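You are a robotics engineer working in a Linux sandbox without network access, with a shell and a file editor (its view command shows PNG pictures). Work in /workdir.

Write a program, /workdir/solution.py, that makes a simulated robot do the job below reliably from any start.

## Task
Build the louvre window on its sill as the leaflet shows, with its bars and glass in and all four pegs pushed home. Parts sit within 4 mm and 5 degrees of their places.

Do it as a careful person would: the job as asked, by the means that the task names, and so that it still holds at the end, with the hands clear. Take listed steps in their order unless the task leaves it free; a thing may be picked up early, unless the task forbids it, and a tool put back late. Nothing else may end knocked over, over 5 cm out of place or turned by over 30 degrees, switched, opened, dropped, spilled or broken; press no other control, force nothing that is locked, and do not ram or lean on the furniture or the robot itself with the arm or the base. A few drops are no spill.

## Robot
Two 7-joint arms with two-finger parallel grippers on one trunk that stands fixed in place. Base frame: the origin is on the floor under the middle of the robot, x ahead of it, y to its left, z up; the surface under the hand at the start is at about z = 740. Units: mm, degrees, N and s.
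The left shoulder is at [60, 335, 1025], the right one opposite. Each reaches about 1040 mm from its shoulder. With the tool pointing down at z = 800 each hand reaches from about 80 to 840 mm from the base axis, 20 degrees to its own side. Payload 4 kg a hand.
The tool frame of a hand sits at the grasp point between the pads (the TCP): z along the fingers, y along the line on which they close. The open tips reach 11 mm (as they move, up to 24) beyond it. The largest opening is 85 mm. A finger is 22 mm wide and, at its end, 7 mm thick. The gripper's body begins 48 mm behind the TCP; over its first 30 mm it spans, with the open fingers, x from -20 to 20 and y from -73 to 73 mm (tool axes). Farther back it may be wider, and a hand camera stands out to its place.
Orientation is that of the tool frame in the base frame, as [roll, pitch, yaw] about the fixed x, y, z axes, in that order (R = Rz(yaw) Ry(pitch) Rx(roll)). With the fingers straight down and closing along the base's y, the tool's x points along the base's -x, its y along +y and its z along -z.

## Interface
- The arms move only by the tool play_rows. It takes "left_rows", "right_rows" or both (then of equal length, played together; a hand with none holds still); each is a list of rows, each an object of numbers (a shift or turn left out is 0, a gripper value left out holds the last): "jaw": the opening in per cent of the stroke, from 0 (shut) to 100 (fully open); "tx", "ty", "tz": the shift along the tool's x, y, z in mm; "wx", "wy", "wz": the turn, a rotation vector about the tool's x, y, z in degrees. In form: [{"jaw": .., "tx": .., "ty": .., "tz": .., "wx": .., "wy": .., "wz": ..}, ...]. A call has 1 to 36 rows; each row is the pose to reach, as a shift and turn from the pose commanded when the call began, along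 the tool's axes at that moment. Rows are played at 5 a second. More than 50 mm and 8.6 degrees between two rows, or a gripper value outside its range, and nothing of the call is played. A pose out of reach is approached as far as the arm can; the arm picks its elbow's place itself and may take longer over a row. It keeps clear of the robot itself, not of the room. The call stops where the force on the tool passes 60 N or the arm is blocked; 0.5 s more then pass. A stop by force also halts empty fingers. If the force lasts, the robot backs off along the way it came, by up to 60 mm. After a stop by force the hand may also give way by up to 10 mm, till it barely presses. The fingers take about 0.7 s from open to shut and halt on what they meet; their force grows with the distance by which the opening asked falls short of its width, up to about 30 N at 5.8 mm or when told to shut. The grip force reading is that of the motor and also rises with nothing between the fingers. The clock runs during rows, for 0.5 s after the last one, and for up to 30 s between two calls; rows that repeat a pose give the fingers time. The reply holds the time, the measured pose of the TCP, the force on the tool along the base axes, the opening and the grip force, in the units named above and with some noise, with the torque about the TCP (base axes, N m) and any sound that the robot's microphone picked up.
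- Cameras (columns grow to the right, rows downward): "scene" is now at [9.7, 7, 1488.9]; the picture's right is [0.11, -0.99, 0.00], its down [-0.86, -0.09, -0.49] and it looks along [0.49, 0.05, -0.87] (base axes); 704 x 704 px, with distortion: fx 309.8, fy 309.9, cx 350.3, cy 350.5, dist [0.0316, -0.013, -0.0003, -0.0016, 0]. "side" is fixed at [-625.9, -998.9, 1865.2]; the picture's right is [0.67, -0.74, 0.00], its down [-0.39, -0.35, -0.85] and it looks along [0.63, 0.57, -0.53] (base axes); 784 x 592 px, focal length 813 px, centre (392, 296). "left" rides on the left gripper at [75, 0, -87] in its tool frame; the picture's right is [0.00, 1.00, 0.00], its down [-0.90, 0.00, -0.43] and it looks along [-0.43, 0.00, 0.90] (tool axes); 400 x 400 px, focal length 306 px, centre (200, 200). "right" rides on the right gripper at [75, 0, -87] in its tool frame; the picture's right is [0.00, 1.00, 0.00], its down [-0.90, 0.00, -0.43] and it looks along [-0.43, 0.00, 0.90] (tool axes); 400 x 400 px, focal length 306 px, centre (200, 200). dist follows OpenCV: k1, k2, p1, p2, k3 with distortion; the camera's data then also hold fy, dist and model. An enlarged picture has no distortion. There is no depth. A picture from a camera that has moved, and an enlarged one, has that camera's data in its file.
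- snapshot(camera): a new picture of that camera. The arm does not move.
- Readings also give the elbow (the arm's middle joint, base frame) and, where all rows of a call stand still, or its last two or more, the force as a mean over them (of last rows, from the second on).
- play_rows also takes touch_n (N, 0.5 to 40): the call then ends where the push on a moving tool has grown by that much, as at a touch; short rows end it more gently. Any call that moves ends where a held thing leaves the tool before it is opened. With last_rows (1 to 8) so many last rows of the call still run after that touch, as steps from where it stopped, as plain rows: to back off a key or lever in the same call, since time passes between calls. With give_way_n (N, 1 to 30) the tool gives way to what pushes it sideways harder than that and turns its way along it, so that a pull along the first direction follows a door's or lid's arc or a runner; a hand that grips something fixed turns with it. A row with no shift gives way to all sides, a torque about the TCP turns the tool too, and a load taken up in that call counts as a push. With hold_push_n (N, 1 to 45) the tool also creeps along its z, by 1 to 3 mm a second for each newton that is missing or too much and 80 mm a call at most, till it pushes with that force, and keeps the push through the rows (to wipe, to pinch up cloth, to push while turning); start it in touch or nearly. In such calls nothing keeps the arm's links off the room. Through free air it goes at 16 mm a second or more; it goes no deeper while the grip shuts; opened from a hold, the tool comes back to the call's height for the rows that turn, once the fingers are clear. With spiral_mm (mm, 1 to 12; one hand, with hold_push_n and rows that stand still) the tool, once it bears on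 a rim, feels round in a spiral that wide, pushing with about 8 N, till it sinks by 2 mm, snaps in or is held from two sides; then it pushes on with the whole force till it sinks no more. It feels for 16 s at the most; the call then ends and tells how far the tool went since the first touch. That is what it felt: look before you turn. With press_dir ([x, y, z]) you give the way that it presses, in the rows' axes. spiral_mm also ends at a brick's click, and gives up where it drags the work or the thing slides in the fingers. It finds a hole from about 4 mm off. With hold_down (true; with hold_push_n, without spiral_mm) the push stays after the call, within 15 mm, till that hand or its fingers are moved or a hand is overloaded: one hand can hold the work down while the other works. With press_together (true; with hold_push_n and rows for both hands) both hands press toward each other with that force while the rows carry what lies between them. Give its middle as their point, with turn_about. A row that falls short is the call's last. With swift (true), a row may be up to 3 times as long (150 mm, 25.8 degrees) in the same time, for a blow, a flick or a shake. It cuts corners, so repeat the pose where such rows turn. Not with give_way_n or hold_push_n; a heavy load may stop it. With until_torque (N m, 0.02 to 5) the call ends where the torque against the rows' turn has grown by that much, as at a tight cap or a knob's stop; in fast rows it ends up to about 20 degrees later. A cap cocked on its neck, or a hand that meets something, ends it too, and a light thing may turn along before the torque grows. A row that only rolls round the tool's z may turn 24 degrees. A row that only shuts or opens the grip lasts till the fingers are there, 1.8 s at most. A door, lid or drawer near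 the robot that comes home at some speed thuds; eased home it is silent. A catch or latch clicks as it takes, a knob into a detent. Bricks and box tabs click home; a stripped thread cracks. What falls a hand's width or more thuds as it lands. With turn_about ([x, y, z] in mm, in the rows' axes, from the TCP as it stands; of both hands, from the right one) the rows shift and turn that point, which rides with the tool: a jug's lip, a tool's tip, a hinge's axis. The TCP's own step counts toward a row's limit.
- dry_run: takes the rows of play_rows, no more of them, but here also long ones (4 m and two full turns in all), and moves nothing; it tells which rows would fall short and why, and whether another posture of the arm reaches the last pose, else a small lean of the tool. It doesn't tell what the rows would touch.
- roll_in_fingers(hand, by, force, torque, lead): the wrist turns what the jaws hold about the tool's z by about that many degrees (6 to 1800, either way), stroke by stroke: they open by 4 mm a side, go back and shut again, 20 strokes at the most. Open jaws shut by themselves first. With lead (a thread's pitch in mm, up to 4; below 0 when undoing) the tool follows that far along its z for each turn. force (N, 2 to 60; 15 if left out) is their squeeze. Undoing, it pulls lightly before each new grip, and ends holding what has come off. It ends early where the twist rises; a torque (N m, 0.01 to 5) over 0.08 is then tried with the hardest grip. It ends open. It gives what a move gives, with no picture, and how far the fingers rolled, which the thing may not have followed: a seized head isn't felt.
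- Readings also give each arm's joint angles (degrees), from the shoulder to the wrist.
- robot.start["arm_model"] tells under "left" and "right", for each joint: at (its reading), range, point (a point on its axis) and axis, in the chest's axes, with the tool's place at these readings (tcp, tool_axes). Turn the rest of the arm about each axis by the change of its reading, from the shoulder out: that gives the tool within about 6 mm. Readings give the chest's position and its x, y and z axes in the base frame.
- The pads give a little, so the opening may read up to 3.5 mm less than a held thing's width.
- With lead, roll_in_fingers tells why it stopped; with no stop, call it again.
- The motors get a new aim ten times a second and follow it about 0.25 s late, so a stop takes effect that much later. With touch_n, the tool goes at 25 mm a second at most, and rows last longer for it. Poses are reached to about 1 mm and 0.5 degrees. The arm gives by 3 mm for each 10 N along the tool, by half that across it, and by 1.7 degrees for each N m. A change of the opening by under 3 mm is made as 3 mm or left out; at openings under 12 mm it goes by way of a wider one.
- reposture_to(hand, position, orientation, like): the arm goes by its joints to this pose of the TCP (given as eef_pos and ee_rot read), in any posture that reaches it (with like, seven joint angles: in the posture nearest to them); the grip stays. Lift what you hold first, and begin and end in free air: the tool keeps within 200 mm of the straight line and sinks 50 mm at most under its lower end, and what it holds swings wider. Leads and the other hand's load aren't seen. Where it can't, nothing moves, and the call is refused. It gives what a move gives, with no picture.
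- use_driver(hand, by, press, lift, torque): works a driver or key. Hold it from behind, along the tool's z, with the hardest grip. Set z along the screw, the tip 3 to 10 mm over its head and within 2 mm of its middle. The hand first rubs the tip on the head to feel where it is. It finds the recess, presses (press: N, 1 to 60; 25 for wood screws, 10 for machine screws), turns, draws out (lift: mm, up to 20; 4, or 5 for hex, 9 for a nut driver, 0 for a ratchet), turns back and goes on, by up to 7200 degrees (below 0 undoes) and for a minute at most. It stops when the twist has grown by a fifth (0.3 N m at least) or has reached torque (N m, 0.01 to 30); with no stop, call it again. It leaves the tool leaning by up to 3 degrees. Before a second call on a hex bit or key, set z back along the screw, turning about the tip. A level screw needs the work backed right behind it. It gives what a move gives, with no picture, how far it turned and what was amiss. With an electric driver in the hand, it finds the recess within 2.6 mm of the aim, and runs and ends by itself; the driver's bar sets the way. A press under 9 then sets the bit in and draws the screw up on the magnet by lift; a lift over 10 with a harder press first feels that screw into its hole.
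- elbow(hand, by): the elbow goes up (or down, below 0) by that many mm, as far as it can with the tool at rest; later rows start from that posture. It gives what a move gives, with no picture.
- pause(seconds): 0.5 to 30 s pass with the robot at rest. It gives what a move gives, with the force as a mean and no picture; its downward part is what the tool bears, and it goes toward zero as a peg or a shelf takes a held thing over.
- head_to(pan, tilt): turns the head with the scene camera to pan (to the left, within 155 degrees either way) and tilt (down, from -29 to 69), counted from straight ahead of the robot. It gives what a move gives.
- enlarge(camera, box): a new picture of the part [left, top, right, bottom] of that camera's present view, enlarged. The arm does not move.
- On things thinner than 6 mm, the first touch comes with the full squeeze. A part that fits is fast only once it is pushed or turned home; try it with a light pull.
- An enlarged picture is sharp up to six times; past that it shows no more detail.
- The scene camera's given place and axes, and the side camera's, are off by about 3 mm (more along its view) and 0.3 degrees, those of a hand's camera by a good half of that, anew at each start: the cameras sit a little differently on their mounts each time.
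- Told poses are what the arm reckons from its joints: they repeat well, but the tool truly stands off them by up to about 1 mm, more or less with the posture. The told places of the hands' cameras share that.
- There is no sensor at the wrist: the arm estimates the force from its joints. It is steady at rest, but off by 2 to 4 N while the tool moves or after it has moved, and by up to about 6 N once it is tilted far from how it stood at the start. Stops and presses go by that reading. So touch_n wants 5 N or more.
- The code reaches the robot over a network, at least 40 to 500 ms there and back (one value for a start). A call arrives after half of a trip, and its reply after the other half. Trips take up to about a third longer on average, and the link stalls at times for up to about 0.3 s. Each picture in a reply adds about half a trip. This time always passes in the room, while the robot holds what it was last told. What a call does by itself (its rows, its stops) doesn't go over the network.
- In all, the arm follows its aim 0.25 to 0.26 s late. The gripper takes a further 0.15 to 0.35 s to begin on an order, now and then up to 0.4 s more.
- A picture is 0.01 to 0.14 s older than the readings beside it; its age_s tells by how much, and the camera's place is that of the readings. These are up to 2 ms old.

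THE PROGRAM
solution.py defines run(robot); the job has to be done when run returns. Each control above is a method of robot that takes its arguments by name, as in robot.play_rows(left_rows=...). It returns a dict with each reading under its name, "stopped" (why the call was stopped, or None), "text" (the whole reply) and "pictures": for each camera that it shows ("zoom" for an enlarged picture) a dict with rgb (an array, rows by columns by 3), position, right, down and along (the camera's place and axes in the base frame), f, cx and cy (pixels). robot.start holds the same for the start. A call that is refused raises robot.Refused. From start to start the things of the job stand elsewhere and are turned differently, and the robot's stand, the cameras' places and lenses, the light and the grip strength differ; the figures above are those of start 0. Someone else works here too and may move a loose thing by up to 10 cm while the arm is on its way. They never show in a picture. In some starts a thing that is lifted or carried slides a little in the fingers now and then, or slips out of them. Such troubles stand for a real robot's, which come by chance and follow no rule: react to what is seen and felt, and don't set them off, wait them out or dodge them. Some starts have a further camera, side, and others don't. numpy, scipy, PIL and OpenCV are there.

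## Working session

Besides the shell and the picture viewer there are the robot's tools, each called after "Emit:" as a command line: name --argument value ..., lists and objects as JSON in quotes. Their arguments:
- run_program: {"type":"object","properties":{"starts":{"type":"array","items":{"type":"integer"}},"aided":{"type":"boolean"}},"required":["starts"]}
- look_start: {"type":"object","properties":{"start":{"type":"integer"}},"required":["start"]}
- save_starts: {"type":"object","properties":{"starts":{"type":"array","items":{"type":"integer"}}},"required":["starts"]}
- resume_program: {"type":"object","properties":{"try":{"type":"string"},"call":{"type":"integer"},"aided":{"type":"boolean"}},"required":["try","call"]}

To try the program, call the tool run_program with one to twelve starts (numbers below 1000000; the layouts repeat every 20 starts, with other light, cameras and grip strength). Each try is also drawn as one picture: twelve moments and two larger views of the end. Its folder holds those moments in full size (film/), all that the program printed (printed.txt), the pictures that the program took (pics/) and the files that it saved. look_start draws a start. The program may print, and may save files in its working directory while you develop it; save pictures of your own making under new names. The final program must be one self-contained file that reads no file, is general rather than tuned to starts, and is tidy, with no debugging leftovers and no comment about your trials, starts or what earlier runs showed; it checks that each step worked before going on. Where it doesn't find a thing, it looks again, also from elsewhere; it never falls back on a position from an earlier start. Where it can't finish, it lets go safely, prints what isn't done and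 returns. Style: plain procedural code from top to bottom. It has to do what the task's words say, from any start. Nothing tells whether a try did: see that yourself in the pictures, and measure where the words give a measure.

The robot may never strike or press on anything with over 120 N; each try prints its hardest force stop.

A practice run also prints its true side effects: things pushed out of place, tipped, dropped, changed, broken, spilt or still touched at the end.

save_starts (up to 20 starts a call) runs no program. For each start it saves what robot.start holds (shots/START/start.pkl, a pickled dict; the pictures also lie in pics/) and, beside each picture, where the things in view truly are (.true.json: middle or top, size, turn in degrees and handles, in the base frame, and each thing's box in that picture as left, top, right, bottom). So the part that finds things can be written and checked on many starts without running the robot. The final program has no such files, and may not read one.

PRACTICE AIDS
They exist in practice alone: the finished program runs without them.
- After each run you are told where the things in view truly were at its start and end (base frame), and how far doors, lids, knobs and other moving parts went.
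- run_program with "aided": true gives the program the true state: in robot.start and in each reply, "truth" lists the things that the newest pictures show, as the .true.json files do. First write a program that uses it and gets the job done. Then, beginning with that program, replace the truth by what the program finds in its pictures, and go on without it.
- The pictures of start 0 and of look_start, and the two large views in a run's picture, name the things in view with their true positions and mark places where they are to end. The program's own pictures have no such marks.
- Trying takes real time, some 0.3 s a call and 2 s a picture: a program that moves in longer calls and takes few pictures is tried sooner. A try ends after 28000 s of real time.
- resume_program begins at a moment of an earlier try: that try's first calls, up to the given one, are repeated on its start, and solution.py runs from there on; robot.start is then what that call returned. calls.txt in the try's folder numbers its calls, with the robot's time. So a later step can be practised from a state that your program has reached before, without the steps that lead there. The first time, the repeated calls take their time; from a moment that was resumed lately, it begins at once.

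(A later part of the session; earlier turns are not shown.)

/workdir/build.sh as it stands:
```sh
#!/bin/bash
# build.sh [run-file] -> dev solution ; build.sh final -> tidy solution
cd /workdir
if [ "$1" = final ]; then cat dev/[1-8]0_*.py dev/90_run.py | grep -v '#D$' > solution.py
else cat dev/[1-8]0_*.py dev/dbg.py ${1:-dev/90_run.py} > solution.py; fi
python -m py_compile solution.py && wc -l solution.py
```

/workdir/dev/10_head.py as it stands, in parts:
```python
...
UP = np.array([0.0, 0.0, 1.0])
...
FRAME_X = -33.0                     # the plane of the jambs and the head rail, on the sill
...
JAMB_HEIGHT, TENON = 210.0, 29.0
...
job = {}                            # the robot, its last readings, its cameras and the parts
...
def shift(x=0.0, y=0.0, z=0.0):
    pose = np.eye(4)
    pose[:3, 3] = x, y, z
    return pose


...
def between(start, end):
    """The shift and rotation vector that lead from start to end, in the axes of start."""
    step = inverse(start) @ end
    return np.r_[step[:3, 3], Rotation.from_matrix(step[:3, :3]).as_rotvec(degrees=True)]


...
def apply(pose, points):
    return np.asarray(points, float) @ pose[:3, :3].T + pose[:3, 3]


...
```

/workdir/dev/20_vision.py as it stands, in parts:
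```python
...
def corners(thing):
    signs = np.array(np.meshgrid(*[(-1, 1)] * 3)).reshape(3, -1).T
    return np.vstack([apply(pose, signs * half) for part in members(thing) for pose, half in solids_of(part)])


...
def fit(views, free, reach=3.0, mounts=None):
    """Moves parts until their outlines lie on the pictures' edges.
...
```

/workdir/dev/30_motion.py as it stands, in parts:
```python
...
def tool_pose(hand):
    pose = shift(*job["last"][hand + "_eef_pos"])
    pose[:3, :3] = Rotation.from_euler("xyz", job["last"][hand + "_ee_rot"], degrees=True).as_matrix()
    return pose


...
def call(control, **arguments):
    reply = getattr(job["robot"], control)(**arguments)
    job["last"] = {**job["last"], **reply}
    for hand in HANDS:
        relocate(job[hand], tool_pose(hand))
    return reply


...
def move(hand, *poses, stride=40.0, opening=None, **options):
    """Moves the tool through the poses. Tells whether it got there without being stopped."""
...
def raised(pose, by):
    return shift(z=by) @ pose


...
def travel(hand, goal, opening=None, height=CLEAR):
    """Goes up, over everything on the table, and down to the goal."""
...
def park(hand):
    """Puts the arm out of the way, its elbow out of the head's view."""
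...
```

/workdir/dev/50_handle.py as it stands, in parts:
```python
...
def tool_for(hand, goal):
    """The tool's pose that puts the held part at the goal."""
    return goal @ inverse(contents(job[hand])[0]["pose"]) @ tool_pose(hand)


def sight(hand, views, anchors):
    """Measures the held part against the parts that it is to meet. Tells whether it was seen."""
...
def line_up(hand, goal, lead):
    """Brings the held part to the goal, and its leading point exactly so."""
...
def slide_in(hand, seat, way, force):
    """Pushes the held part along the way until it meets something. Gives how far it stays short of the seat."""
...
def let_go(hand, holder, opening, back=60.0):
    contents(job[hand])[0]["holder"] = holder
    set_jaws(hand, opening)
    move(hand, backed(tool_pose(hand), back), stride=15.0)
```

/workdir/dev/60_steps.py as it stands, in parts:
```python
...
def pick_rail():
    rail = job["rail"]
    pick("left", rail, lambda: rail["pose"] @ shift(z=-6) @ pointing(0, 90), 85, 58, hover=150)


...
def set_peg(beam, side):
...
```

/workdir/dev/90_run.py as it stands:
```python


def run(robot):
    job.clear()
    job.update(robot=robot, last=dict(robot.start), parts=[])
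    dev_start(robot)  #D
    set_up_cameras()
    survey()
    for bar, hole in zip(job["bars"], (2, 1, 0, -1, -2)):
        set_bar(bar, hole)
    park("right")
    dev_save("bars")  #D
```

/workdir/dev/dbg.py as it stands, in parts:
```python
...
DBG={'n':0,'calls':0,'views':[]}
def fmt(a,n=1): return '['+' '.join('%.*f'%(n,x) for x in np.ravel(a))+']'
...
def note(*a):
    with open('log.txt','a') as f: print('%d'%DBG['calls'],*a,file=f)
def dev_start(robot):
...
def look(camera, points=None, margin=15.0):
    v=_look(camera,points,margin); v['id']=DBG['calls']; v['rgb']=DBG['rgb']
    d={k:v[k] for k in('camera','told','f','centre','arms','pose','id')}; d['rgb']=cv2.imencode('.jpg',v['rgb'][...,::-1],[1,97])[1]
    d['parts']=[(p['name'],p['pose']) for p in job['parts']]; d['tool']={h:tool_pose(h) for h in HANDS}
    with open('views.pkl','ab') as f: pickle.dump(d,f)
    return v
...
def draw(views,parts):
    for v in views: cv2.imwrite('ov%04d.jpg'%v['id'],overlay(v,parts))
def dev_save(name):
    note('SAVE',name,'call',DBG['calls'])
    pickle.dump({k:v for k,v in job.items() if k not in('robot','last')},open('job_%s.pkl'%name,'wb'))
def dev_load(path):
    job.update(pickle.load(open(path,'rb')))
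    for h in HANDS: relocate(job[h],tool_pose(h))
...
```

View /tmp/a.png

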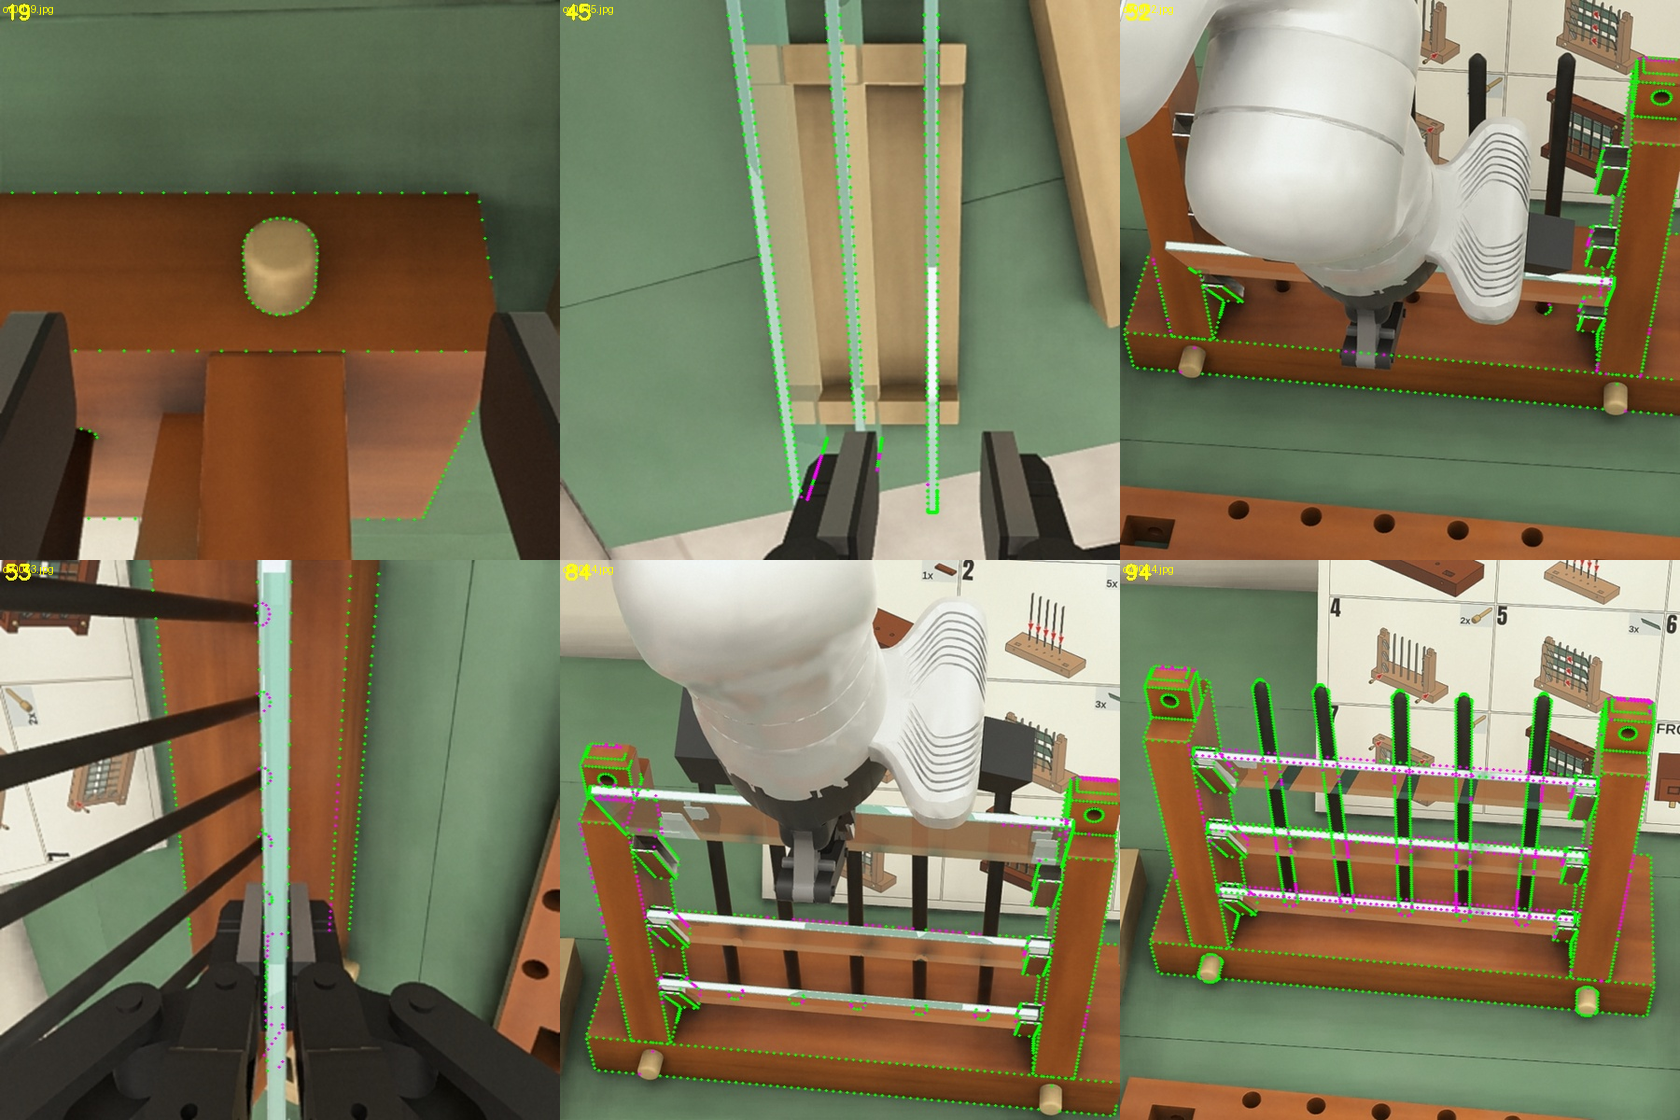

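```bash
cd /workdir; grep sight runs/010_start21/log.txt | cut -c1-100; cat >> dev/60_steps.py <<'E'


def set_rail():
    hand, sill, rail = "left", job["sill"], job["rail"]
    pick_rail()
    seat = sill["pose"] @ shift(FRAME_X, 0, JAMB_HEIGHT + 32)
    move(hand, raised(tool_pose(hand), 30), stride=15.0)
    travel(hand, tool_for(hand, raised(seat, TENON + 25)), height=1100)
    views = [look("scene", np.vstack([corners(rail), apply(seat, (0, 0, -90))]), 15), look(hand)]
    sight(hand, views, list(job["jambs"].values()))
    line_up(hand, raised(seat, TENON + 4), (0, 0, -32))
    slide_in(hand, seat, -UP, 8)
    return seat
E
cat > dev/t9.py <<'E'
def run(robot):
    job.clear(); job.update(robot=robot,last=dict(robot.start),parts=[]); dev_start(robot)
    dev_load('/workdir/runs/011_start21/job_blades.pkl'); sill=job['sill']; rail=job['rail']
    seat=set_rail(); dev_save('railtouch'); DBG['loud']=1
    call('pause',seconds=1)
    for r in(2,3,4):
        start=tool_pose('left')
        a=np.radians(np.arange(1,25)*30); k=r*np.minimum(1,np.minimum(np.arange(1,25),np.arange(23,-1,-1))/3)
        rep=call('play_rows',left_rows=[{'tx':float(q*np.cos(t)),'ty':float(q*np.sin(t))} for t,q in zip(a,k)],hold_push_n=6)
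        note(r,fmt(between(seat,rail['pose']),2),rep['text'].split('head pan')[1][20:])
        if between(seat,rail['pose'])[2]<2: break
    let_go('left',sill,85); park('left')
    v=[look('scene',np.vstack([corners(rail),corners(sill)]),15)]; fit(v,[(rail,(3,3,3,1,1,1))],4); note(fmt(between(seat,rail['pose']),2)); draw(v,[rail,sill]); dev_save('rail'); DBG['loud']=0
    for side in (1,-1): set_peg(rail,side)
    park('right')
    v=[look('scene',np.vstack([corners(rail),corners(sill)]),15)]; fit(v,[(rail,(3,3,3,1,1,1))],4); note(fmt(between(seat,rail['pose']),2)); draw(v,[rail,sill])
E
./build.sh dev/t9.py
```

```text
40 sight [39, 40] [-5.8 0.5 1.4 -0.2 1.7 -0.9] held [1.00 0.96] anchors [1.00 1.00] ['[0.71 -0.79 0.
55 sight [54, 55] [-4.7 0.6 1.3 0.3 1.3 0.7] held [1.00 1.00] anchors [1.00 1.00] ['[0.44 -0.32 0.12
70 sight [69, 70] [-4.0 1.1 1.8 0.4 1.2 1.0] held [1.00 1.00] anchors [0.98 1.00] ['[0.59 -0.41 0.12
85 sight [84, 85] [-3.3 -0.1 0.7 0.2 1.0 1.0] held [1.00 1.00] anchors [1.00 1.00] ['[0.40 -0.44 0.0
100 sight [99, 100] [0.6 -0.1 -0.9 -0.4 -0.4 -0.4] held [1.00 1.00] anchors [0.98 1.00] ['[0.59 -0.3
117 sight [116, 117] [-0.6 0.2 3.4 -0.1 -0.1 -0.4] held [0.99 0.85] anchors [0.99 1.00] ['[-0.60 0.0
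132 sight [131, 132] [0.9 0.4 8.3 -0.1 -0.3 0.4] held [0.98 0.91] anchors [1.00 1.00] ['[-0.32 0.03 
974 solution.py
```

Emit:
resume_program --try "011_start21" --call 94

```text
start 21: the program ran to its end; ended at 291 s after 70 calls; force stops 0; side effects: none; picture: runs/012_start21/film.png
truly, at the start (base frame, mm): window sill middle [602.0, 60.0, 760.0], turned -92.0 degrees; left jamb middle [464.0, 300.0, 885.0], turned -87.0 degrees; right jamb middle [583.0, 319.0, 885.0], turned -87.0 degrees; burglar bar middle [372.0, -192.0, 875.0], turned -99.0 degrees; burglar bar middle [415.0, -193.0, 875.0], turned -99.0 degrees; burglar bar middle [455.0, -205.0, 875.0], turned -99.0 degrees; burglar bar middle [498.0, -206.0, 875.0], turned -99.0 degrees; burglar bar middle [537.0, -217.0, 875.0], turned -99.0 degrees; glass blade middle [488.0, 497.0, 788.0], turned -14.0 degrees; glass blade middle [479.0, 463.0, 788.0], turned -14.0 degrees; glass blade middle [470.0, 428.0, 788.0], turned -14.0 degrees; head rail middle [443.0, 63.0, 756.0], turned -79.0 degrees; frame peg middle [421.0, -322.0, 763.0], turned -117.0 degrees; frame peg middle [407.0, -350.0, 763.0], turned -117.0 degrees; frame peg middle [393.0, -379.0, 763.0], turned -117.0 degrees; frame peg middle [378.0, -407.0, 763.0], turned -117.0 degrees
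truly, at the end (base frame, mm): window sill middle [601.0, 60.0, 760.0], turned -92.0 degrees; left jamb middle [464.0, 300.0, 885.0], turned -87.0 degrees; right jamb middle [583.0, 319.0, 885.0], turned -87.0 degrees; burglar bar middle [591.0, 148.0, 877.0], turned -83.0 degrees; burglar bar middle [589.0, 104.0, 877.0], turned -81.0 degrees; burglar bar middle [588.0, 61.0, 877.0], turned -82.0 degrees; burglar bar middle [587.0, 16.0, 877.0], turned -83.0 degrees; burglar bar middle [537.0, -217.0, 875.0], turned -99.0 degrees; glass blade middle [488.0, 497.0, 788.0], turned -14.0 degrees; glass blade middle [479.0, 463.0, 788.0], turned -14.0 degrees; glass blade middle [470.0, 428.0, 788.0], turned -14.0 degrees; head rail middle [569.0, 62.0, 796.0], turned -92.0 degrees; frame peg middle [421.0, -321.0, 763.0], turned -118.0 degrees; frame peg middle [406.0, -349.0, 763.0], turned -120.0 degrees; frame peg middle [463.0, 206.0, 746.0], turned 103.0 degrees; frame peg middle [454.0, -62.0, 746.0], turned -126.0 degrees
```

```bash
cd /workdir && ls && ls dev runs && cat build.sh && wc -l dev/*.py && sed -n 235,250p runs/011_start21/calls.txt
```

```text
__pycache__
build.sh
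dev
mont.py
pics
runs
shots
solution.py
start0
dev:
10_head.py
20_vision.py
30_motion.py
40_find.py
50_handle.py
60_steps.py
90_run.py
base0.py
dbg.py
ik.py
lay.py
off.py
t1.py
t2.py
t3.py
t4.py
t5.py
t6.py
t7.py
t8.py
t9.py
tools.py

runs:
002_start0
003_start20
004_start20
005_start21
005_start30
006_start21
007_start21
008_start21
009_start21
010_start21
011_start21
012_start21
#!/bin/bash
# build.sh [run-file] -> dev solution ; build.sh final -> tidy solution
cd /workdir
if [ "$1" = final ]; then cat dev/[1-8]0_*.py dev/90_run.py | grep -v '#D$' > solution.py
else cat dev/[1-8]0_*.py dev/dbg.py ${1:-dev/90_run.py} > solution.py; fi
python -m py_compile solution.py && wc -l solution.py
  220 dev/10_head.py
  284 dev/20_vision.py
   94 dev/30_motion.py
   69 dev/40_find.py
   71 dev/50_handle.py
  164 dev/60_steps.py
   12 dev/90_run.py
   47 dev/base0.py
   56 dev/dbg.py
   50 dev/ik.py
    7 dev/lay.py
   57 dev/off.py
   27 dev/t1.py
   47 dev/t2.py
   37 dev/t3.py
   18 dev/t4.py
   10 dev/t5.py
   30 dev/t6.py
   13 dev/t7.py
    8 dev/t8.py
   16 dev/t9.py
   65 dev/tools.py
 1402 total
235 427.0 s play_rows
236 427.9 s play_rows
237 435.7 s play_rows
238 437.8 s play_rows
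239 439.6 s play_rows
240 441.4 s play_rows
241 445.4 s play_rows
242 445.5 s enlarge
```

```bash
cd /workdir && cat dev/10_head.py dev/20_vision.py
```

```text
"""Builds the louvre window: bars, jambs, sill pegs, glass blades, head rail, head pegs.

Every part has an outline model that is fitted to the edges in the pictures: where it
lies, again in the fingers just before it goes in, and once more where it ends.
Poses are 4 x 4 matrices in the base frame, in mm. The sill's frame has its origin in the
middle of its top, x away from the robot, y along the sill and z up.
"""
import cv2
import numpy as np
from scipy.spatial.transform import Rotation

TABLE = 740.0
CLEAR = 1090.0                      # an empty hand at this height passes over everything
UP = np.array([0.0, 0.0, 1.0])
HANDS = ("left", "right")
SHOULDER = {"left": np.array([60.0, 335.0, 1025.0]), "right": np.array([60.0, -335.0, 1025.0])}
WRIST = 309.5                       # from the grasp point back to the wrist

FRAME_X = -33.0                     # the plane of the jambs and the head rail, on the sill
JAMB_Y = 139.0
BAR_X, BAR_PITCH = -13.0, 44.0
BAR_LENGTH, BAR_DEPTH = 254.0, 30.0
JAMB_HEIGHT, TENON = 210.0, 29.0
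CLIP_LEAN, CLIP_PITCH, CLIP_DEPTH = 30.0, 66.0, 63.5
PEG_HEAD, PEG_SHAFT, PEG_ROOM = 16.0, 50.0, 105.0

# Slack: how far a thing may be off, along and about its own axes (mm, degrees).
ON_TABLE = (10, 10, 0, 0, 0, 5)
IN_FINGERS = (4, 1, 5, 0.7, 3, 0.7)
LENS = (1, 1, 1, 0.1, 0.1, 0.1)

GAMMA = 1.8
# Colours, as log(red / green) and log(blue / green) beyond those of the table.
TINT = {"wood": (0.95, -0.3), "beech": (0.48, -0.13), "glass": (0.1, 0.19)}

job = {}                            # the robot, its last readings, its cameras and the parts


class Trouble(Exception):
    """A step that could not be done."""


# ---------------------------------------------------------------- geometry

def shift(x=0.0, y=0.0, z=0.0):
    pose = np.eye(4)
    pose[:3, 3] = x, y, z
    return pose


def turn(axis, degrees):
    pose = np.eye(4)
    pose[:3, :3] = Rotation.from_euler(axis, degrees, degrees=True).as_matrix()
    return pose


def from_twist(twist):
    """The pose for a shift (mm) and a rotation vector (degrees)."""
    pose = shift(*twist[:3])
    pose[:3, :3] = Rotation.from_rotvec(twist[3:], degrees=True).as_matrix()
    return pose


def between(start, end):
    """The shift and rotation vector that lead from start to end, in the axes of start."""
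    step = inverse(start) @ end
    return np.r_[step[:3, 3], Rotation.from_matrix(step[:3, :3]).as_rotvec(degrees=True)]


def inverse(pose):
    return np.linalg.inv(pose)


def apply(pose, points):
    return np.asarray(points, float) @ pose[:3, :3].T + pose[:3, 3]


def norm(vector):
    return np.linalg.norm(vector, axis=-1)


def yaw_of(pose):
    return np.degrees(np.arctan2(pose[1, 0], pose[0, 0]))


def level(pose):
    """The pose with its place and heading, stood upright."""
    return shift(*pose[:3, 3]) @ turn("z", yaw_of(pose))


def pointing(lean=0.0, spin=0.0):
    """A tool that points down, spun about its axis, its fingers leaning ahead."""
    return turn("y", -lean) @ turn("z", spin) @ turn("y", 180)


# ---------------------------------------------------------------- models of the parts
# A model has solid boxes that hide what lies behind them, sharp edges (points with
# their directions), round pieces whose outline depends on the view, and spots of colour.

def box(low, high, pose=np.eye(4)):
    low, high = np.array(low, float), np.array(high, float)
    return pose @ shift(*(low + high) / 2), np.abs(high - low) / 2


def line(a, b, step=3.0):
    a, b = np.array(a, float), np.array(b, float)
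    count = max(1, int(norm(b - a) / step))
    points = a + np.outer((np.arange(count) + 0.5) / count, b - a)
    return np.hstack([points, np.tile((b - a) / norm(b - a), (count, 1))])


def box_edges(solid, step=3.0):
    pose, half = solid
    edges = []
    for axis in range(3):
        for a, b in ((1, 1), (1, -1), (-1, 1), (-1, -1)):
            ends = np.roll([[-1, a, b], [1, a, b]], axis, axis=1) * half
            edges.append(line(*apply(pose, ends), step))
    return np.vstack(edges)


def rectangle(pose, half_x, half_y, step=2.0):
    corners = apply(pose, [(-half_x, -half_y, 0), (half_x, -half_y, 0), (half_x, half_y, 0), (-half_x, half_y, 0)])
    return np.vstack([line(corners[i - 1], corners[i], step) for i in range(4)])


def ring(pose, radius, count=20):
    angle = np.arange(count) * 2 * np.pi / count
    cos, sin, zero = np.cos(angle), np.sin(angle), np.zeros(count)
    return np.hstack([apply(pose, radius * np.c_[cos, sin, zero]), np.c_[-sin, cos, zero] @ pose[:3, :3].T])


def turned_piece(pose, profile):
    """Points on a round piece; profile lists (z, radius)."""
    return np.vstack([ring(pose @ shift(z=z), radius, 32)[:, :3] for z, radius in profile])


def model(solids, edges=(), rounds=(), spots=(), tint=None):
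    return {"solids": solids, "edges": np.vstack([np.zeros((0, 6)), *edges]), "rounds": rounds,
            "spots": np.vstack([np.zeros((0, 6)), *spots])[:, :3], "tint": tint}


def beam_model(depth, length, height, middle, mortise, bar_radius, peg_z):
    """The sill or the head rail; the origin is in the middle of its top."""
    solid = box((-depth / 2, -length / 2, -height), (depth / 2, length / 2, 0))
    edges = [box_edges(solid, 5.0)]
    for y in (-JAMB_Y, JAMB_Y):
        edges.append(rectangle(shift(middle, y), mortise[0] / 2, mortise[1] / 2))
        edges.append(ring(shift(-depth / 2, y, peg_z) @ turn("y", 90), 4.5))
    for k in range(-2, 3):
        edges.append(ring(shift(middle + BAR_X - FRAME_X, k * BAR_PITCH), bar_radius, 14))
    spots = [rectangle(np.eye(4), depth / 2 - 5, length / 2 - 8, 25.0)]
    return model([solid], edges, spots=spots, tint="wood")


def clip_frame(index):
    """A clip's floor in the jamb's frame: z runs out of its mouth, x across it."""
    return shift(6.8, 0, 7.2 + CLIP_PITCH * index) @ turn("y", -CLIP_LEAN)


def jamb_model(side):
    """The left (side 1) or right (-1) jamb; the origin is in the middle of its lower shoulder."""
    top = JAMB_HEIGHT + TENON
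    solids = [box((-29, -14, 0), (29, 14, JAMB_HEIGHT)),
              box((-9, -14, JAMB_HEIGHT), (9, 14, top - 4)), box((-9, -14, 4 - TENON), (9, 14, 0))]
    solids += [box((-6.4, -14 * side, -3), (6.4, -27.4 * side, CLIP_DEPTH), clip_frame(k)) for k in range(3)]
    edges = [box_edges(solid, step) for solid, step in zip(solids, (4, 2, 2, 5, 5, 5))]
    edges += [rectangle(shift(z=z), 6, 11) for z in (top, -TENON)]
    edges += [ring(shift(-9, 0, z) @ turn("y", 90), 5.0) for z in (JAMB_HEIGHT + 15, -15)]
    spots = [line((-24, 8 * side, 10), (-24, 8 * side, JAMB_HEIGHT - 10), 15), line((0, 0, JAMB_HEIGHT), (0, 0, top - 4))]
    return model(solids, edges, spots=spots, tint="wood")


def bar_model():
    """The origin is at the foot."""
    profile = [(0, 2), (5, 5), (BAR_LENGTH - 5, 5), (BAR_LENGTH, 2)]
    return model([box((-3.6, -3.6, 3), (3.6, 3.6, BAR_LENGTH - 3))], rounds=[turned_piece(np.eye(4), profile)])


def peg_model():
    """The origin is under the head; x runs along the shaft."""
    head = turned_piece(turn("y", 90), [(-PEG_HEAD, 6), (0.5 - PEG_HEAD, 7), (1.5 - PEG_HEAD, 7.5), (-1, 7.5), (0, 6.8)])
    shaft = turned_piece(turn("y", 90), [(0, 4.1), (PEG_SHAFT - 6, 4.1), (PEG_SHAFT, 2.5)])
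    solids = [box((-PEG_HEAD, -5.4, -5.4), (0, 5.4, 5.4)), box((0, -2.9, -2.9), (PEG_SHAFT - 4, 2.9, 2.9))]
    return model(solids, rounds=[head, shaft])


def blade_model():
    """The origin is in the middle of the lower edge; y runs along the blade."""
    solid = box((-2.5, -123, 0), (2.5, 123, 76))
    edges = [rectangle(shift(z=76), 2.5, 123, 4.0)]
    edges += [rectangle(shift(0, y, 38) @ turn("x", 90), 2.5, 38) for y in (-123, 123)]
    edges += [line((-2.5, y, 76), (2.5, y, 76), 0.6) for y in (-123, 123)]
    return model([solid], edges, spots=[line((0, -122, 76), (0, 122, 76), 6)], tint="glass")


def block_model(length, width, height):
    """A beech holder; the origin is in the middle of its top."""
    solid = box((-length / 2, -width / 2, -height), (length / 2, width / 2, 0))
    spots = [rectangle(np.eye(4), length / 2 - 6, width / 2 - 6, 15.0)]
    return model([solid], [box_edges(solid)], spots=spots, tint="beech")


def new_part(name, shape, pose, holder=None):
    """A thing of the job. One that has a holder goes where that goes, and is given in its frame."""
    part = {"name": name, "model": shape, "holder": holder, "pose": holder["pose"] @ pose if holder else pose}
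    job["parts"].append(part)
    return part


def contents(holder):
    return [part for part in job["parts"] if part["holder"] is holder]


def relocate(thing, pose, apart=()):
    """Notes a thing's new pose, and with it those of what it holds, but for the parts listed."""
    for part in contents(thing):
        if not any(part is other for other in apart):
            part["pose"] = pose @ inverse(thing["pose"]) @ part["pose"]
    thing["pose"] = pose

# ---------------------------------------------------------------- pictures

def lens_pose(camera):
    """Where a camera is told to be now."""
    return job["scene"]["told"] if camera == "scene" else tool_pose(camera) @ job[camera]["on_tool"]


def told_pose(picture):
    pose = shift(*picture["position"])
    pose[:3, :3] = Rotation.from_matrix(np.c_[picture["right"], picture["down"], picture["along"]]).as_matrix()
    return pose


def develop(rgb):
    """Linear light, in which edges lie true, and log brightness, in which shadows matter little."""
    rgb = rgb.astype(np.float32)
    shade = np.log(cv2.GaussianBlur(rgb, (0, 0), 1.0) + 12)
    slopes = [cv2.Sobel(shade, cv2.CV_32F, *way) / 8 for way in ((1, 0), (0, 1))]
    return {"light": cv2.GaussianBlur((rgb + 12) ** GAMMA, (0, 0), 0.8), "size": len(rgb), "slopes": slopes,
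            "tints": shade[..., ::2] - shade[..., 1:2],
            "grain": max(0.002, float(np.median(norm(slopes[0][::3, ::3]))))}


def set_up_cameras():
    for camera in ("scene",) + HANDS:
        picture = job["last"]["pictures"][camera]
        job[camera] = {"told": told_pose(picture), "f": picture["f"], "size": picture["rgb"].shape[0],
                       "centre": np.array([picture["cx"], picture["cy"]]), "mount": np.eye(4)}
        if camera in HANDS:
            tool = tool_pose(camera)
            job[camera].update(pose=tool, model=model([]), on_tool=inverse(tool) @ told_pose(picture))


def arm_solids(hand, own_camera):
    """Rough boxes round an arm, to know what it hides."""
    tool, half = tool_pose(hand), job["last"][hand + "_width"] / 2
    solids = [box((-21, -45 - half, -80), (21, 45 + half, -47), tool)]
    for side in (-1, 1):
        solids.append(box((-11.5, side * half, -30), (11.5, side * (half + 8), finger_reach(2 * half) + 0.5), tool))
        solids.append(box((-18, side * (half + 2), -48), (18, side * (half + 30), -12), tool))
    if not own_camera:
        solids += [box((-46, -46, -350), (46, 46, -80), tool), box((0, -48, -185), (85, 48, -140), tool),
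                   box((20, -20, -140), (100, 20, -80), tool)]
        elbow = np.array(job["last"][hand + "_elbow"])
        for end in (SHOULDER[hand], apply(tool, (0, 0, -310))):
            link = shift(*elbow)
            link[:3, :3] = Rotation.align_vectors([end - elbow], [(0, 0, 1)])[0].as_matrix()
            solids.append(box((-50, -50, -50), (50, 50, norm(end - elbow) + 50), link))
    return solids


def look(camera, points=None, margin=15.0):
    """A picture, enlarged round the given points as far as that shows more."""
    lens = job[camera]
    size, low = lens["size"], np.zeros(2)
    if points is not None:
        seen = apply(inverse(lens_pose(camera) @ lens["mount"]), np.atleast_2d(points))
        depth = np.maximum(seen[:, 2:], 20.0)
        pixels, pad = lens["centre"] + lens["f"] * seen[:, :2] / depth, margin * lens["f"] / depth
        first, last = np.clip((pixels - pad).min(0), 0, size), np.clip((pixels + pad).max(0), 0, size)
        size = np.clip((last - first).max(), size / 6, size)
        low = np.clip((first + last - size) / 2, 0, lens["size"] - size)
    picture = job["robot"].enlarge(camera=camera, box=[float(v) for v in (*low, *(low + size))])["pictures"]["zoom"]
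    view = {"camera": camera, "told": told_pose(picture), "f": picture["f"], **develop(picture["rgb"]),
            "centre": np.array([picture["cx"], picture["cy"]]),
            "arms": [solid for hand in HANDS for solid in arm_solids(hand, hand == camera)]}
    view["pose"] = view["told"] @ lens["mount"]
    if "table" not in lens:
        colours = view["tints"].reshape(-1, 2)
        lens["table"] = np.median(colours[colours[:, 0] < np.percentile(colours[:, 0], 8) + 0.1], axis=0)
    return view


def project(view, points):
    seen = apply(inverse(view["pose"]), points)
    return view["centre"] + view["f"] * seen[..., :2] / np.maximum(seen[..., 2:], 1.0)


def sample(image, pixels):
    pixels = (pixels - 0.5).astype(np.float32)
    return cv2.remap(image, pixels[..., 0], pixels[..., 1], cv2.INTER_LINEAR, borderMode=cv2.BORDER_REPLICATE)


def hidden(points, eye, solids):
    """Which points lie in or behind one of the boxes."""
    covered = np.zeros(len(points), bool)
    for pose, half in solids:
        start = (points - pose[:3, 3]) @ pose[:3, :3]
        ray = (eye - pose[:3, 3]) @ pose[:3, :3] - start + 1e-9
        near, far = (-half + 0.05 - start) / ray, (half - 0.05 - start) / ray
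        enter, leave = np.minimum(near, far).max(1), np.maximum(near, far).min(1)
        covered |= (enter < leave) & (leave > 0) & (enter < 1)
    return covered


def solids_of(part):
    return [(part["pose"] @ pose, half) for pose, half in part["model"]["solids"]]


def members(thing):
    """A hand or a rack that has no model of its own is known by what it holds."""
    return [thing] if thing["model"]["solids"] else contents(thing)


def corners(thing):
    signs = np.array(np.meshgrid(*[(-1, 1)] * 3)).reshape(3, -1).T
    return np.vstack([apply(pose, signs * half) for part in members(thing) for pose, half in solids_of(part)])


def outline(view, thing, alone=False):
    """The edges that the view should show, in the thing's frame.

    For a thing taken alone, only itself and its contents count as hiding them.
    """
    others = [thing] + contents(thing) if alone else job["parts"]
    cover = [solid for part in others if part["model"]["tint"] != "glass" for solid in solids_of(part)]
    found = [np.zeros((0, 6))]
    for part in members(thing):
        edges = [part["model"]["edges"]]
        for cloud in part["model"]["rounds"]:
            pixels = project(view, apply(part["pose"], cloud)).astype(np.float32)
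            hull = cloud[cv2.convexHull(pixels, returnPoints=False)[:, 0]]
            edges += [line(hull[i - 1], hull[i], 2.5) for i in range(len(hull))]
        edges = np.vstack(edges)
        if not alone:
            pixels = project(view, apply(part["pose"], edges[:, :3]))
            edges = edges[((pixels > 4) & (pixels < view["size"] - 4)).all(1)]
        solids = cover + solids_of(part) + ([] if alone else view["arms"])
        edges = edges[~hidden(apply(part["pose"], edges[:, :3]), view["pose"][:3, 3], solids)]
        seat = inverse(thing["pose"]) @ part["pose"]
        found.append(np.c_[apply(seat, edges[:, :3]), edges[:, 3:] @ seat[:3, :3].T])
    return np.vstack(found)


def match_edges(view, part, reach):
    """Looks to both sides of the part's outline for the picture's edges, reach mm far.

    Gives the outline's points in the part's frame, the way in space that each is measured
    along, and how far that way the picture's edge lies (nan where there is none).
    """
    edges = outline(view, part)
    if len(edges) == 0:
        return np.zeros((0, 3)), np.zeros((0, 3)), np.zeros(0)
    points = apply(part["pose"], edges[:, :3])
    pixels = project(view, points)
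    along = project(view, points + 0.1 * edges[:, 3:] @ part["pose"][:3, :3].T) - pixels
    along /= norm(along)[:, None] + 1e-9
    across = np.c_[-along[:, 1], along[:, 0]]
    seen = apply(inverse(view["pose"]), points)
    scale = view["f"] / seen[:, 2]
    width = max(reach * np.median(scale), 2.0)
    steps = np.arange(-np.ceil(width) - 1, np.ceil(width) + 1.1, 0.5)
    grid = pixels[:, None] + steps[None, :, None] * across[:, None]
    profile = sum(sample(view["light"], grid + k * along[:, None]) for k in (-2, 0, 2))
    profile /= GAMMA * np.exp(np.log(profile).mean(1, keepdims=True))
    slope, steps = norm(profile[:, 2:] - profile[:, :-2]), steps[1:-1]
    before, peak, after = slope[:, :-2], slope[:, 1:-1], slope[:, 2:]
    merit = np.sqrt(peak) * ((peak >= before) & (peak > after) & (peak > 3 * view["grain"]))
    merit *= np.exp(-(steps[1:-1] / width) ** 2)
    best = np.arange(len(points)), merit.argmax(1)
    bend = np.minimum(before[best] - 2 * peak[best] + after[best], -1e-9)
    offset = steps[1:-1][best[1]] + 0.25 * (before[best] - after[best]) / bend
    way = np.c_[across, -(across * seen[:, :2]).sum(1) / seen[:, 2]] @ view["pose"][:3, :3].T
    return edges[:, :3], way, np.where(merit[best] > 0, offset / scale, np.nan)


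def support(views, part):
    """The share of the part's visible outline that has an edge in the pictures."""
    offsets = np.concatenate([match_edges(view, part, 1.0)[2] for view in views])
    return np.sum(np.abs(offsets) < 0.8) / max(len(offsets), 20)


def fit(views, free, reach=3.0, mounts=None):
    """Moves parts until their outlines lie on the pictures' edges.

    free lists (part, slack), the slack being how far it may be off along and about its
    own axes. mounts gives a slack to cameras. Gives the cameras' fitted mounts.
    """
    mounts = mounts or {}
    seats = {view["camera"]: inverse(view["told"]) @ view["pose"] for view in views}
    nodes = [part for part, _ in free] + [{"pose": seats[camera]} for camera in mounts]
    slack = np.concatenate([np.array(s, float) for s in [s for _, s in free] + list(mounts.values())]) + 1e-4
    priors = [node["pose"] for node in nodes]
    column = {camera: 6 * (len(free) + i) for i, camera in enumerate(mounts)}
    for reach in np.geomspace(reach, 1.0, 6):
        rows, offsets = [], []
        for view in views:
            for i, (part, _) in enumerate(free):
                points, way, offset = match_edges(view, part, reach)
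                found = np.isfinite(offset)
                points, way = points[found], way[found]
                row = np.zeros((len(points), len(slack)))
                local = way @ part["pose"][:3, :3]
                row[:, 6 * i:6 * i + 6] = np.c_[local, np.radians(np.cross(points, local))]
                if view["camera"] in mounts:
                    seen, local = apply(inverse(view["pose"]) @ part["pose"], points), way @ view["pose"][:3, :3]
                    first = column[view["camera"]]
                    row[:, first:first + 6] = -np.c_[local, np.radians(np.cross(seen, local))]
                rows.append(row)
                offsets.append(offset[found])
        rows, offsets = np.vstack(rows), np.concatenate(offsets)
        drift = np.concatenate([between(prior, node["pose"]) for prior, node in zip(priors, nodes)])
        step = np.zeros(len(slack))
        for spread in reach * np.array([1, 0.5, 0.3, 0.25, 0.25]):
            weighted = rows.T / (1 + ((offsets - rows @ step) / spread) ** 2) ** 2
            step = np.linalg.solve(weighted @ rows + np.diag(slack ** -2), weighted @ offsets - drift / slack ** 2)
        for node, twist in zip(nodes, step.reshape(-1, 6)):
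            relocate(node, node["pose"] @ from_twist(twist), apart=nodes)
        for view in views:
            if view["camera"] in mounts:
                view["pose"] = view["told"] @ nodes[column[view["camera"]] // 6]["pose"]
    return {camera: nodes[first // 6]["pose"] for camera, first in column.items()}


def edge_distances(view):
    """For eight directions, each pixel's distance from the nearest edge of that direction."""
    if "distances" not in view:
        dx, dy = view["slopes"]
        strongest = np.argmax(dx ** 2 + dy ** 2, axis=2)[..., None]
        dx, dy = (np.take_along_axis(slope, strongest, 2)[..., 0] for slope in (dx, dy))
        counts = [np.clip(slope * 20 / view["grain"], -30000, 30000).astype(np.int16) for slope in (dx, dy)]
        edges = cv2.Canny(*counts, 50, 100, L2gradient=True) > 0
        direction = np.arctan2(dy, dx) * 8 / np.pi
        maps = [~(edges & (np.abs((direction - k) % 8 - 4) < 0.9)) for k in range(8)]
        view["distances"] = np.stack([cv2.distanceTransform(m.astype(np.uint8), cv2.DIST_L2, 3) for m in maps])
    return view["distances"]


def rate_poses(view, part, edges, spots, twists, grain):
    """How well the edges and the spots of colour would match the view at each twist of the part."""
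    seen_from = inverse(view["pose"]) @ part["pose"]
    turns = (seen_from[:3, :3] @ Rotation.from_rotvec(twists[:, 3:], degrees=True).as_matrix()).astype(np.float32)
    origins = apply(seen_from, twists[:, :3]).astype(np.float32)[:, :, None]

    def locate(points):
        seen = turns @ points.T.astype(np.float32) + origins
        scale = np.float32(view["f"]) / np.maximum(seen[:, 2], 1)
        u, v = seen[:, 0] * scale + np.float32(view["centre"][0]), seen[:, 1] * scale + np.float32(view["centre"][1])
        inside = (u > 0) & (v > 0) & (u < view["size"]) & (v < view["size"])
        return u, v, (v.astype(int) * inside, u.astype(int) * inside), inside, scale

    u, v, pixel, inside, scale = locate(edges[:, :3])
    u2, v2 = locate(edges[:, :3] + edges[:, 3:])[:2]
    direction = np.rint(np.arctan2(v2 - v, u2 - u) * (8 / np.pi)).astype(int) % 8
    distance = edge_distances(view)[(direction, *pixel)] / (grain * scale + 1)
    rating = (np.maximum(1 - distance, 0) * inside).mean(1)
    for tint, points in spots.items():
        _, _, pixel, inside, _ = locate(points)
        rating *= 0.2 + 0.8 * (likeness(view, tint)[pixel] * inside).mean(1)
    return rating


def likeness(view, tint):
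    """How much each pixel has that colour, from 0 to 1."""
    if tint not in view:
        off = view["tints"] - job[view["camera"]]["table"] - TINT[tint]
        view[tint] = np.exp(-(norm(off) / (0.1 + 0.25 * norm(TINT[tint]))) ** 4)
    return view[tint]


def search(views, thing, span, tries=4000):
    """Moves the thing to its best match within span, along and about its own axes."""
    random, span = np.random.default_rng(0), np.array(span, float)
    wide = span[:3].max() > 30
    shown = [(view, outline(view, thing, alone=wide)) for view in views]
    shown = [(view, random.permutation(edges)[:160], len(edges)) for view, edges in shown if len(edges) > 5]
    if not shown:
        return
    spots = {}
    if wide and members(thing)[0]["model"]["tint"]:
        points = [apply(inverse(thing["pose"]) @ part["pose"], part["model"]["spots"]) for part in members(thing)]
        spots[members(thing)[0]["model"]["tint"]] = random.permutation(np.vstack(points))[:40]
    points = np.vstack([edges for _, edges, _ in shown])[:, :3]
    levers = np.r_[1, 1, 1, [np.radians(norm(np.delete(points, axis, 1)).max()) for axis in range(3)]]
    twists = random.uniform(-span, span, (tries, 6))
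    twists[0] = 0
    for grain in (12, 6, 3, 1.5) if wide else (5, 2.5, 1.2):
        rating = sum(count * np.concatenate([rate_poses(view, thing, edges, spots, twists[i:i + 4000], grain)
                                             for i in range(0, len(twists), 4000)]) for view, edges, count in shown)
        best = twists[np.argsort(-rating)[:100]]
        jitter = random.normal(0, grain / 3, (3000, 6)) / levers
        twists = np.clip(np.vstack([best, np.repeat(best, 30, axis=0) + jitter]), -span, span)
    relocate(thing, thing["pose"] @ from_twist(best[0]))
```

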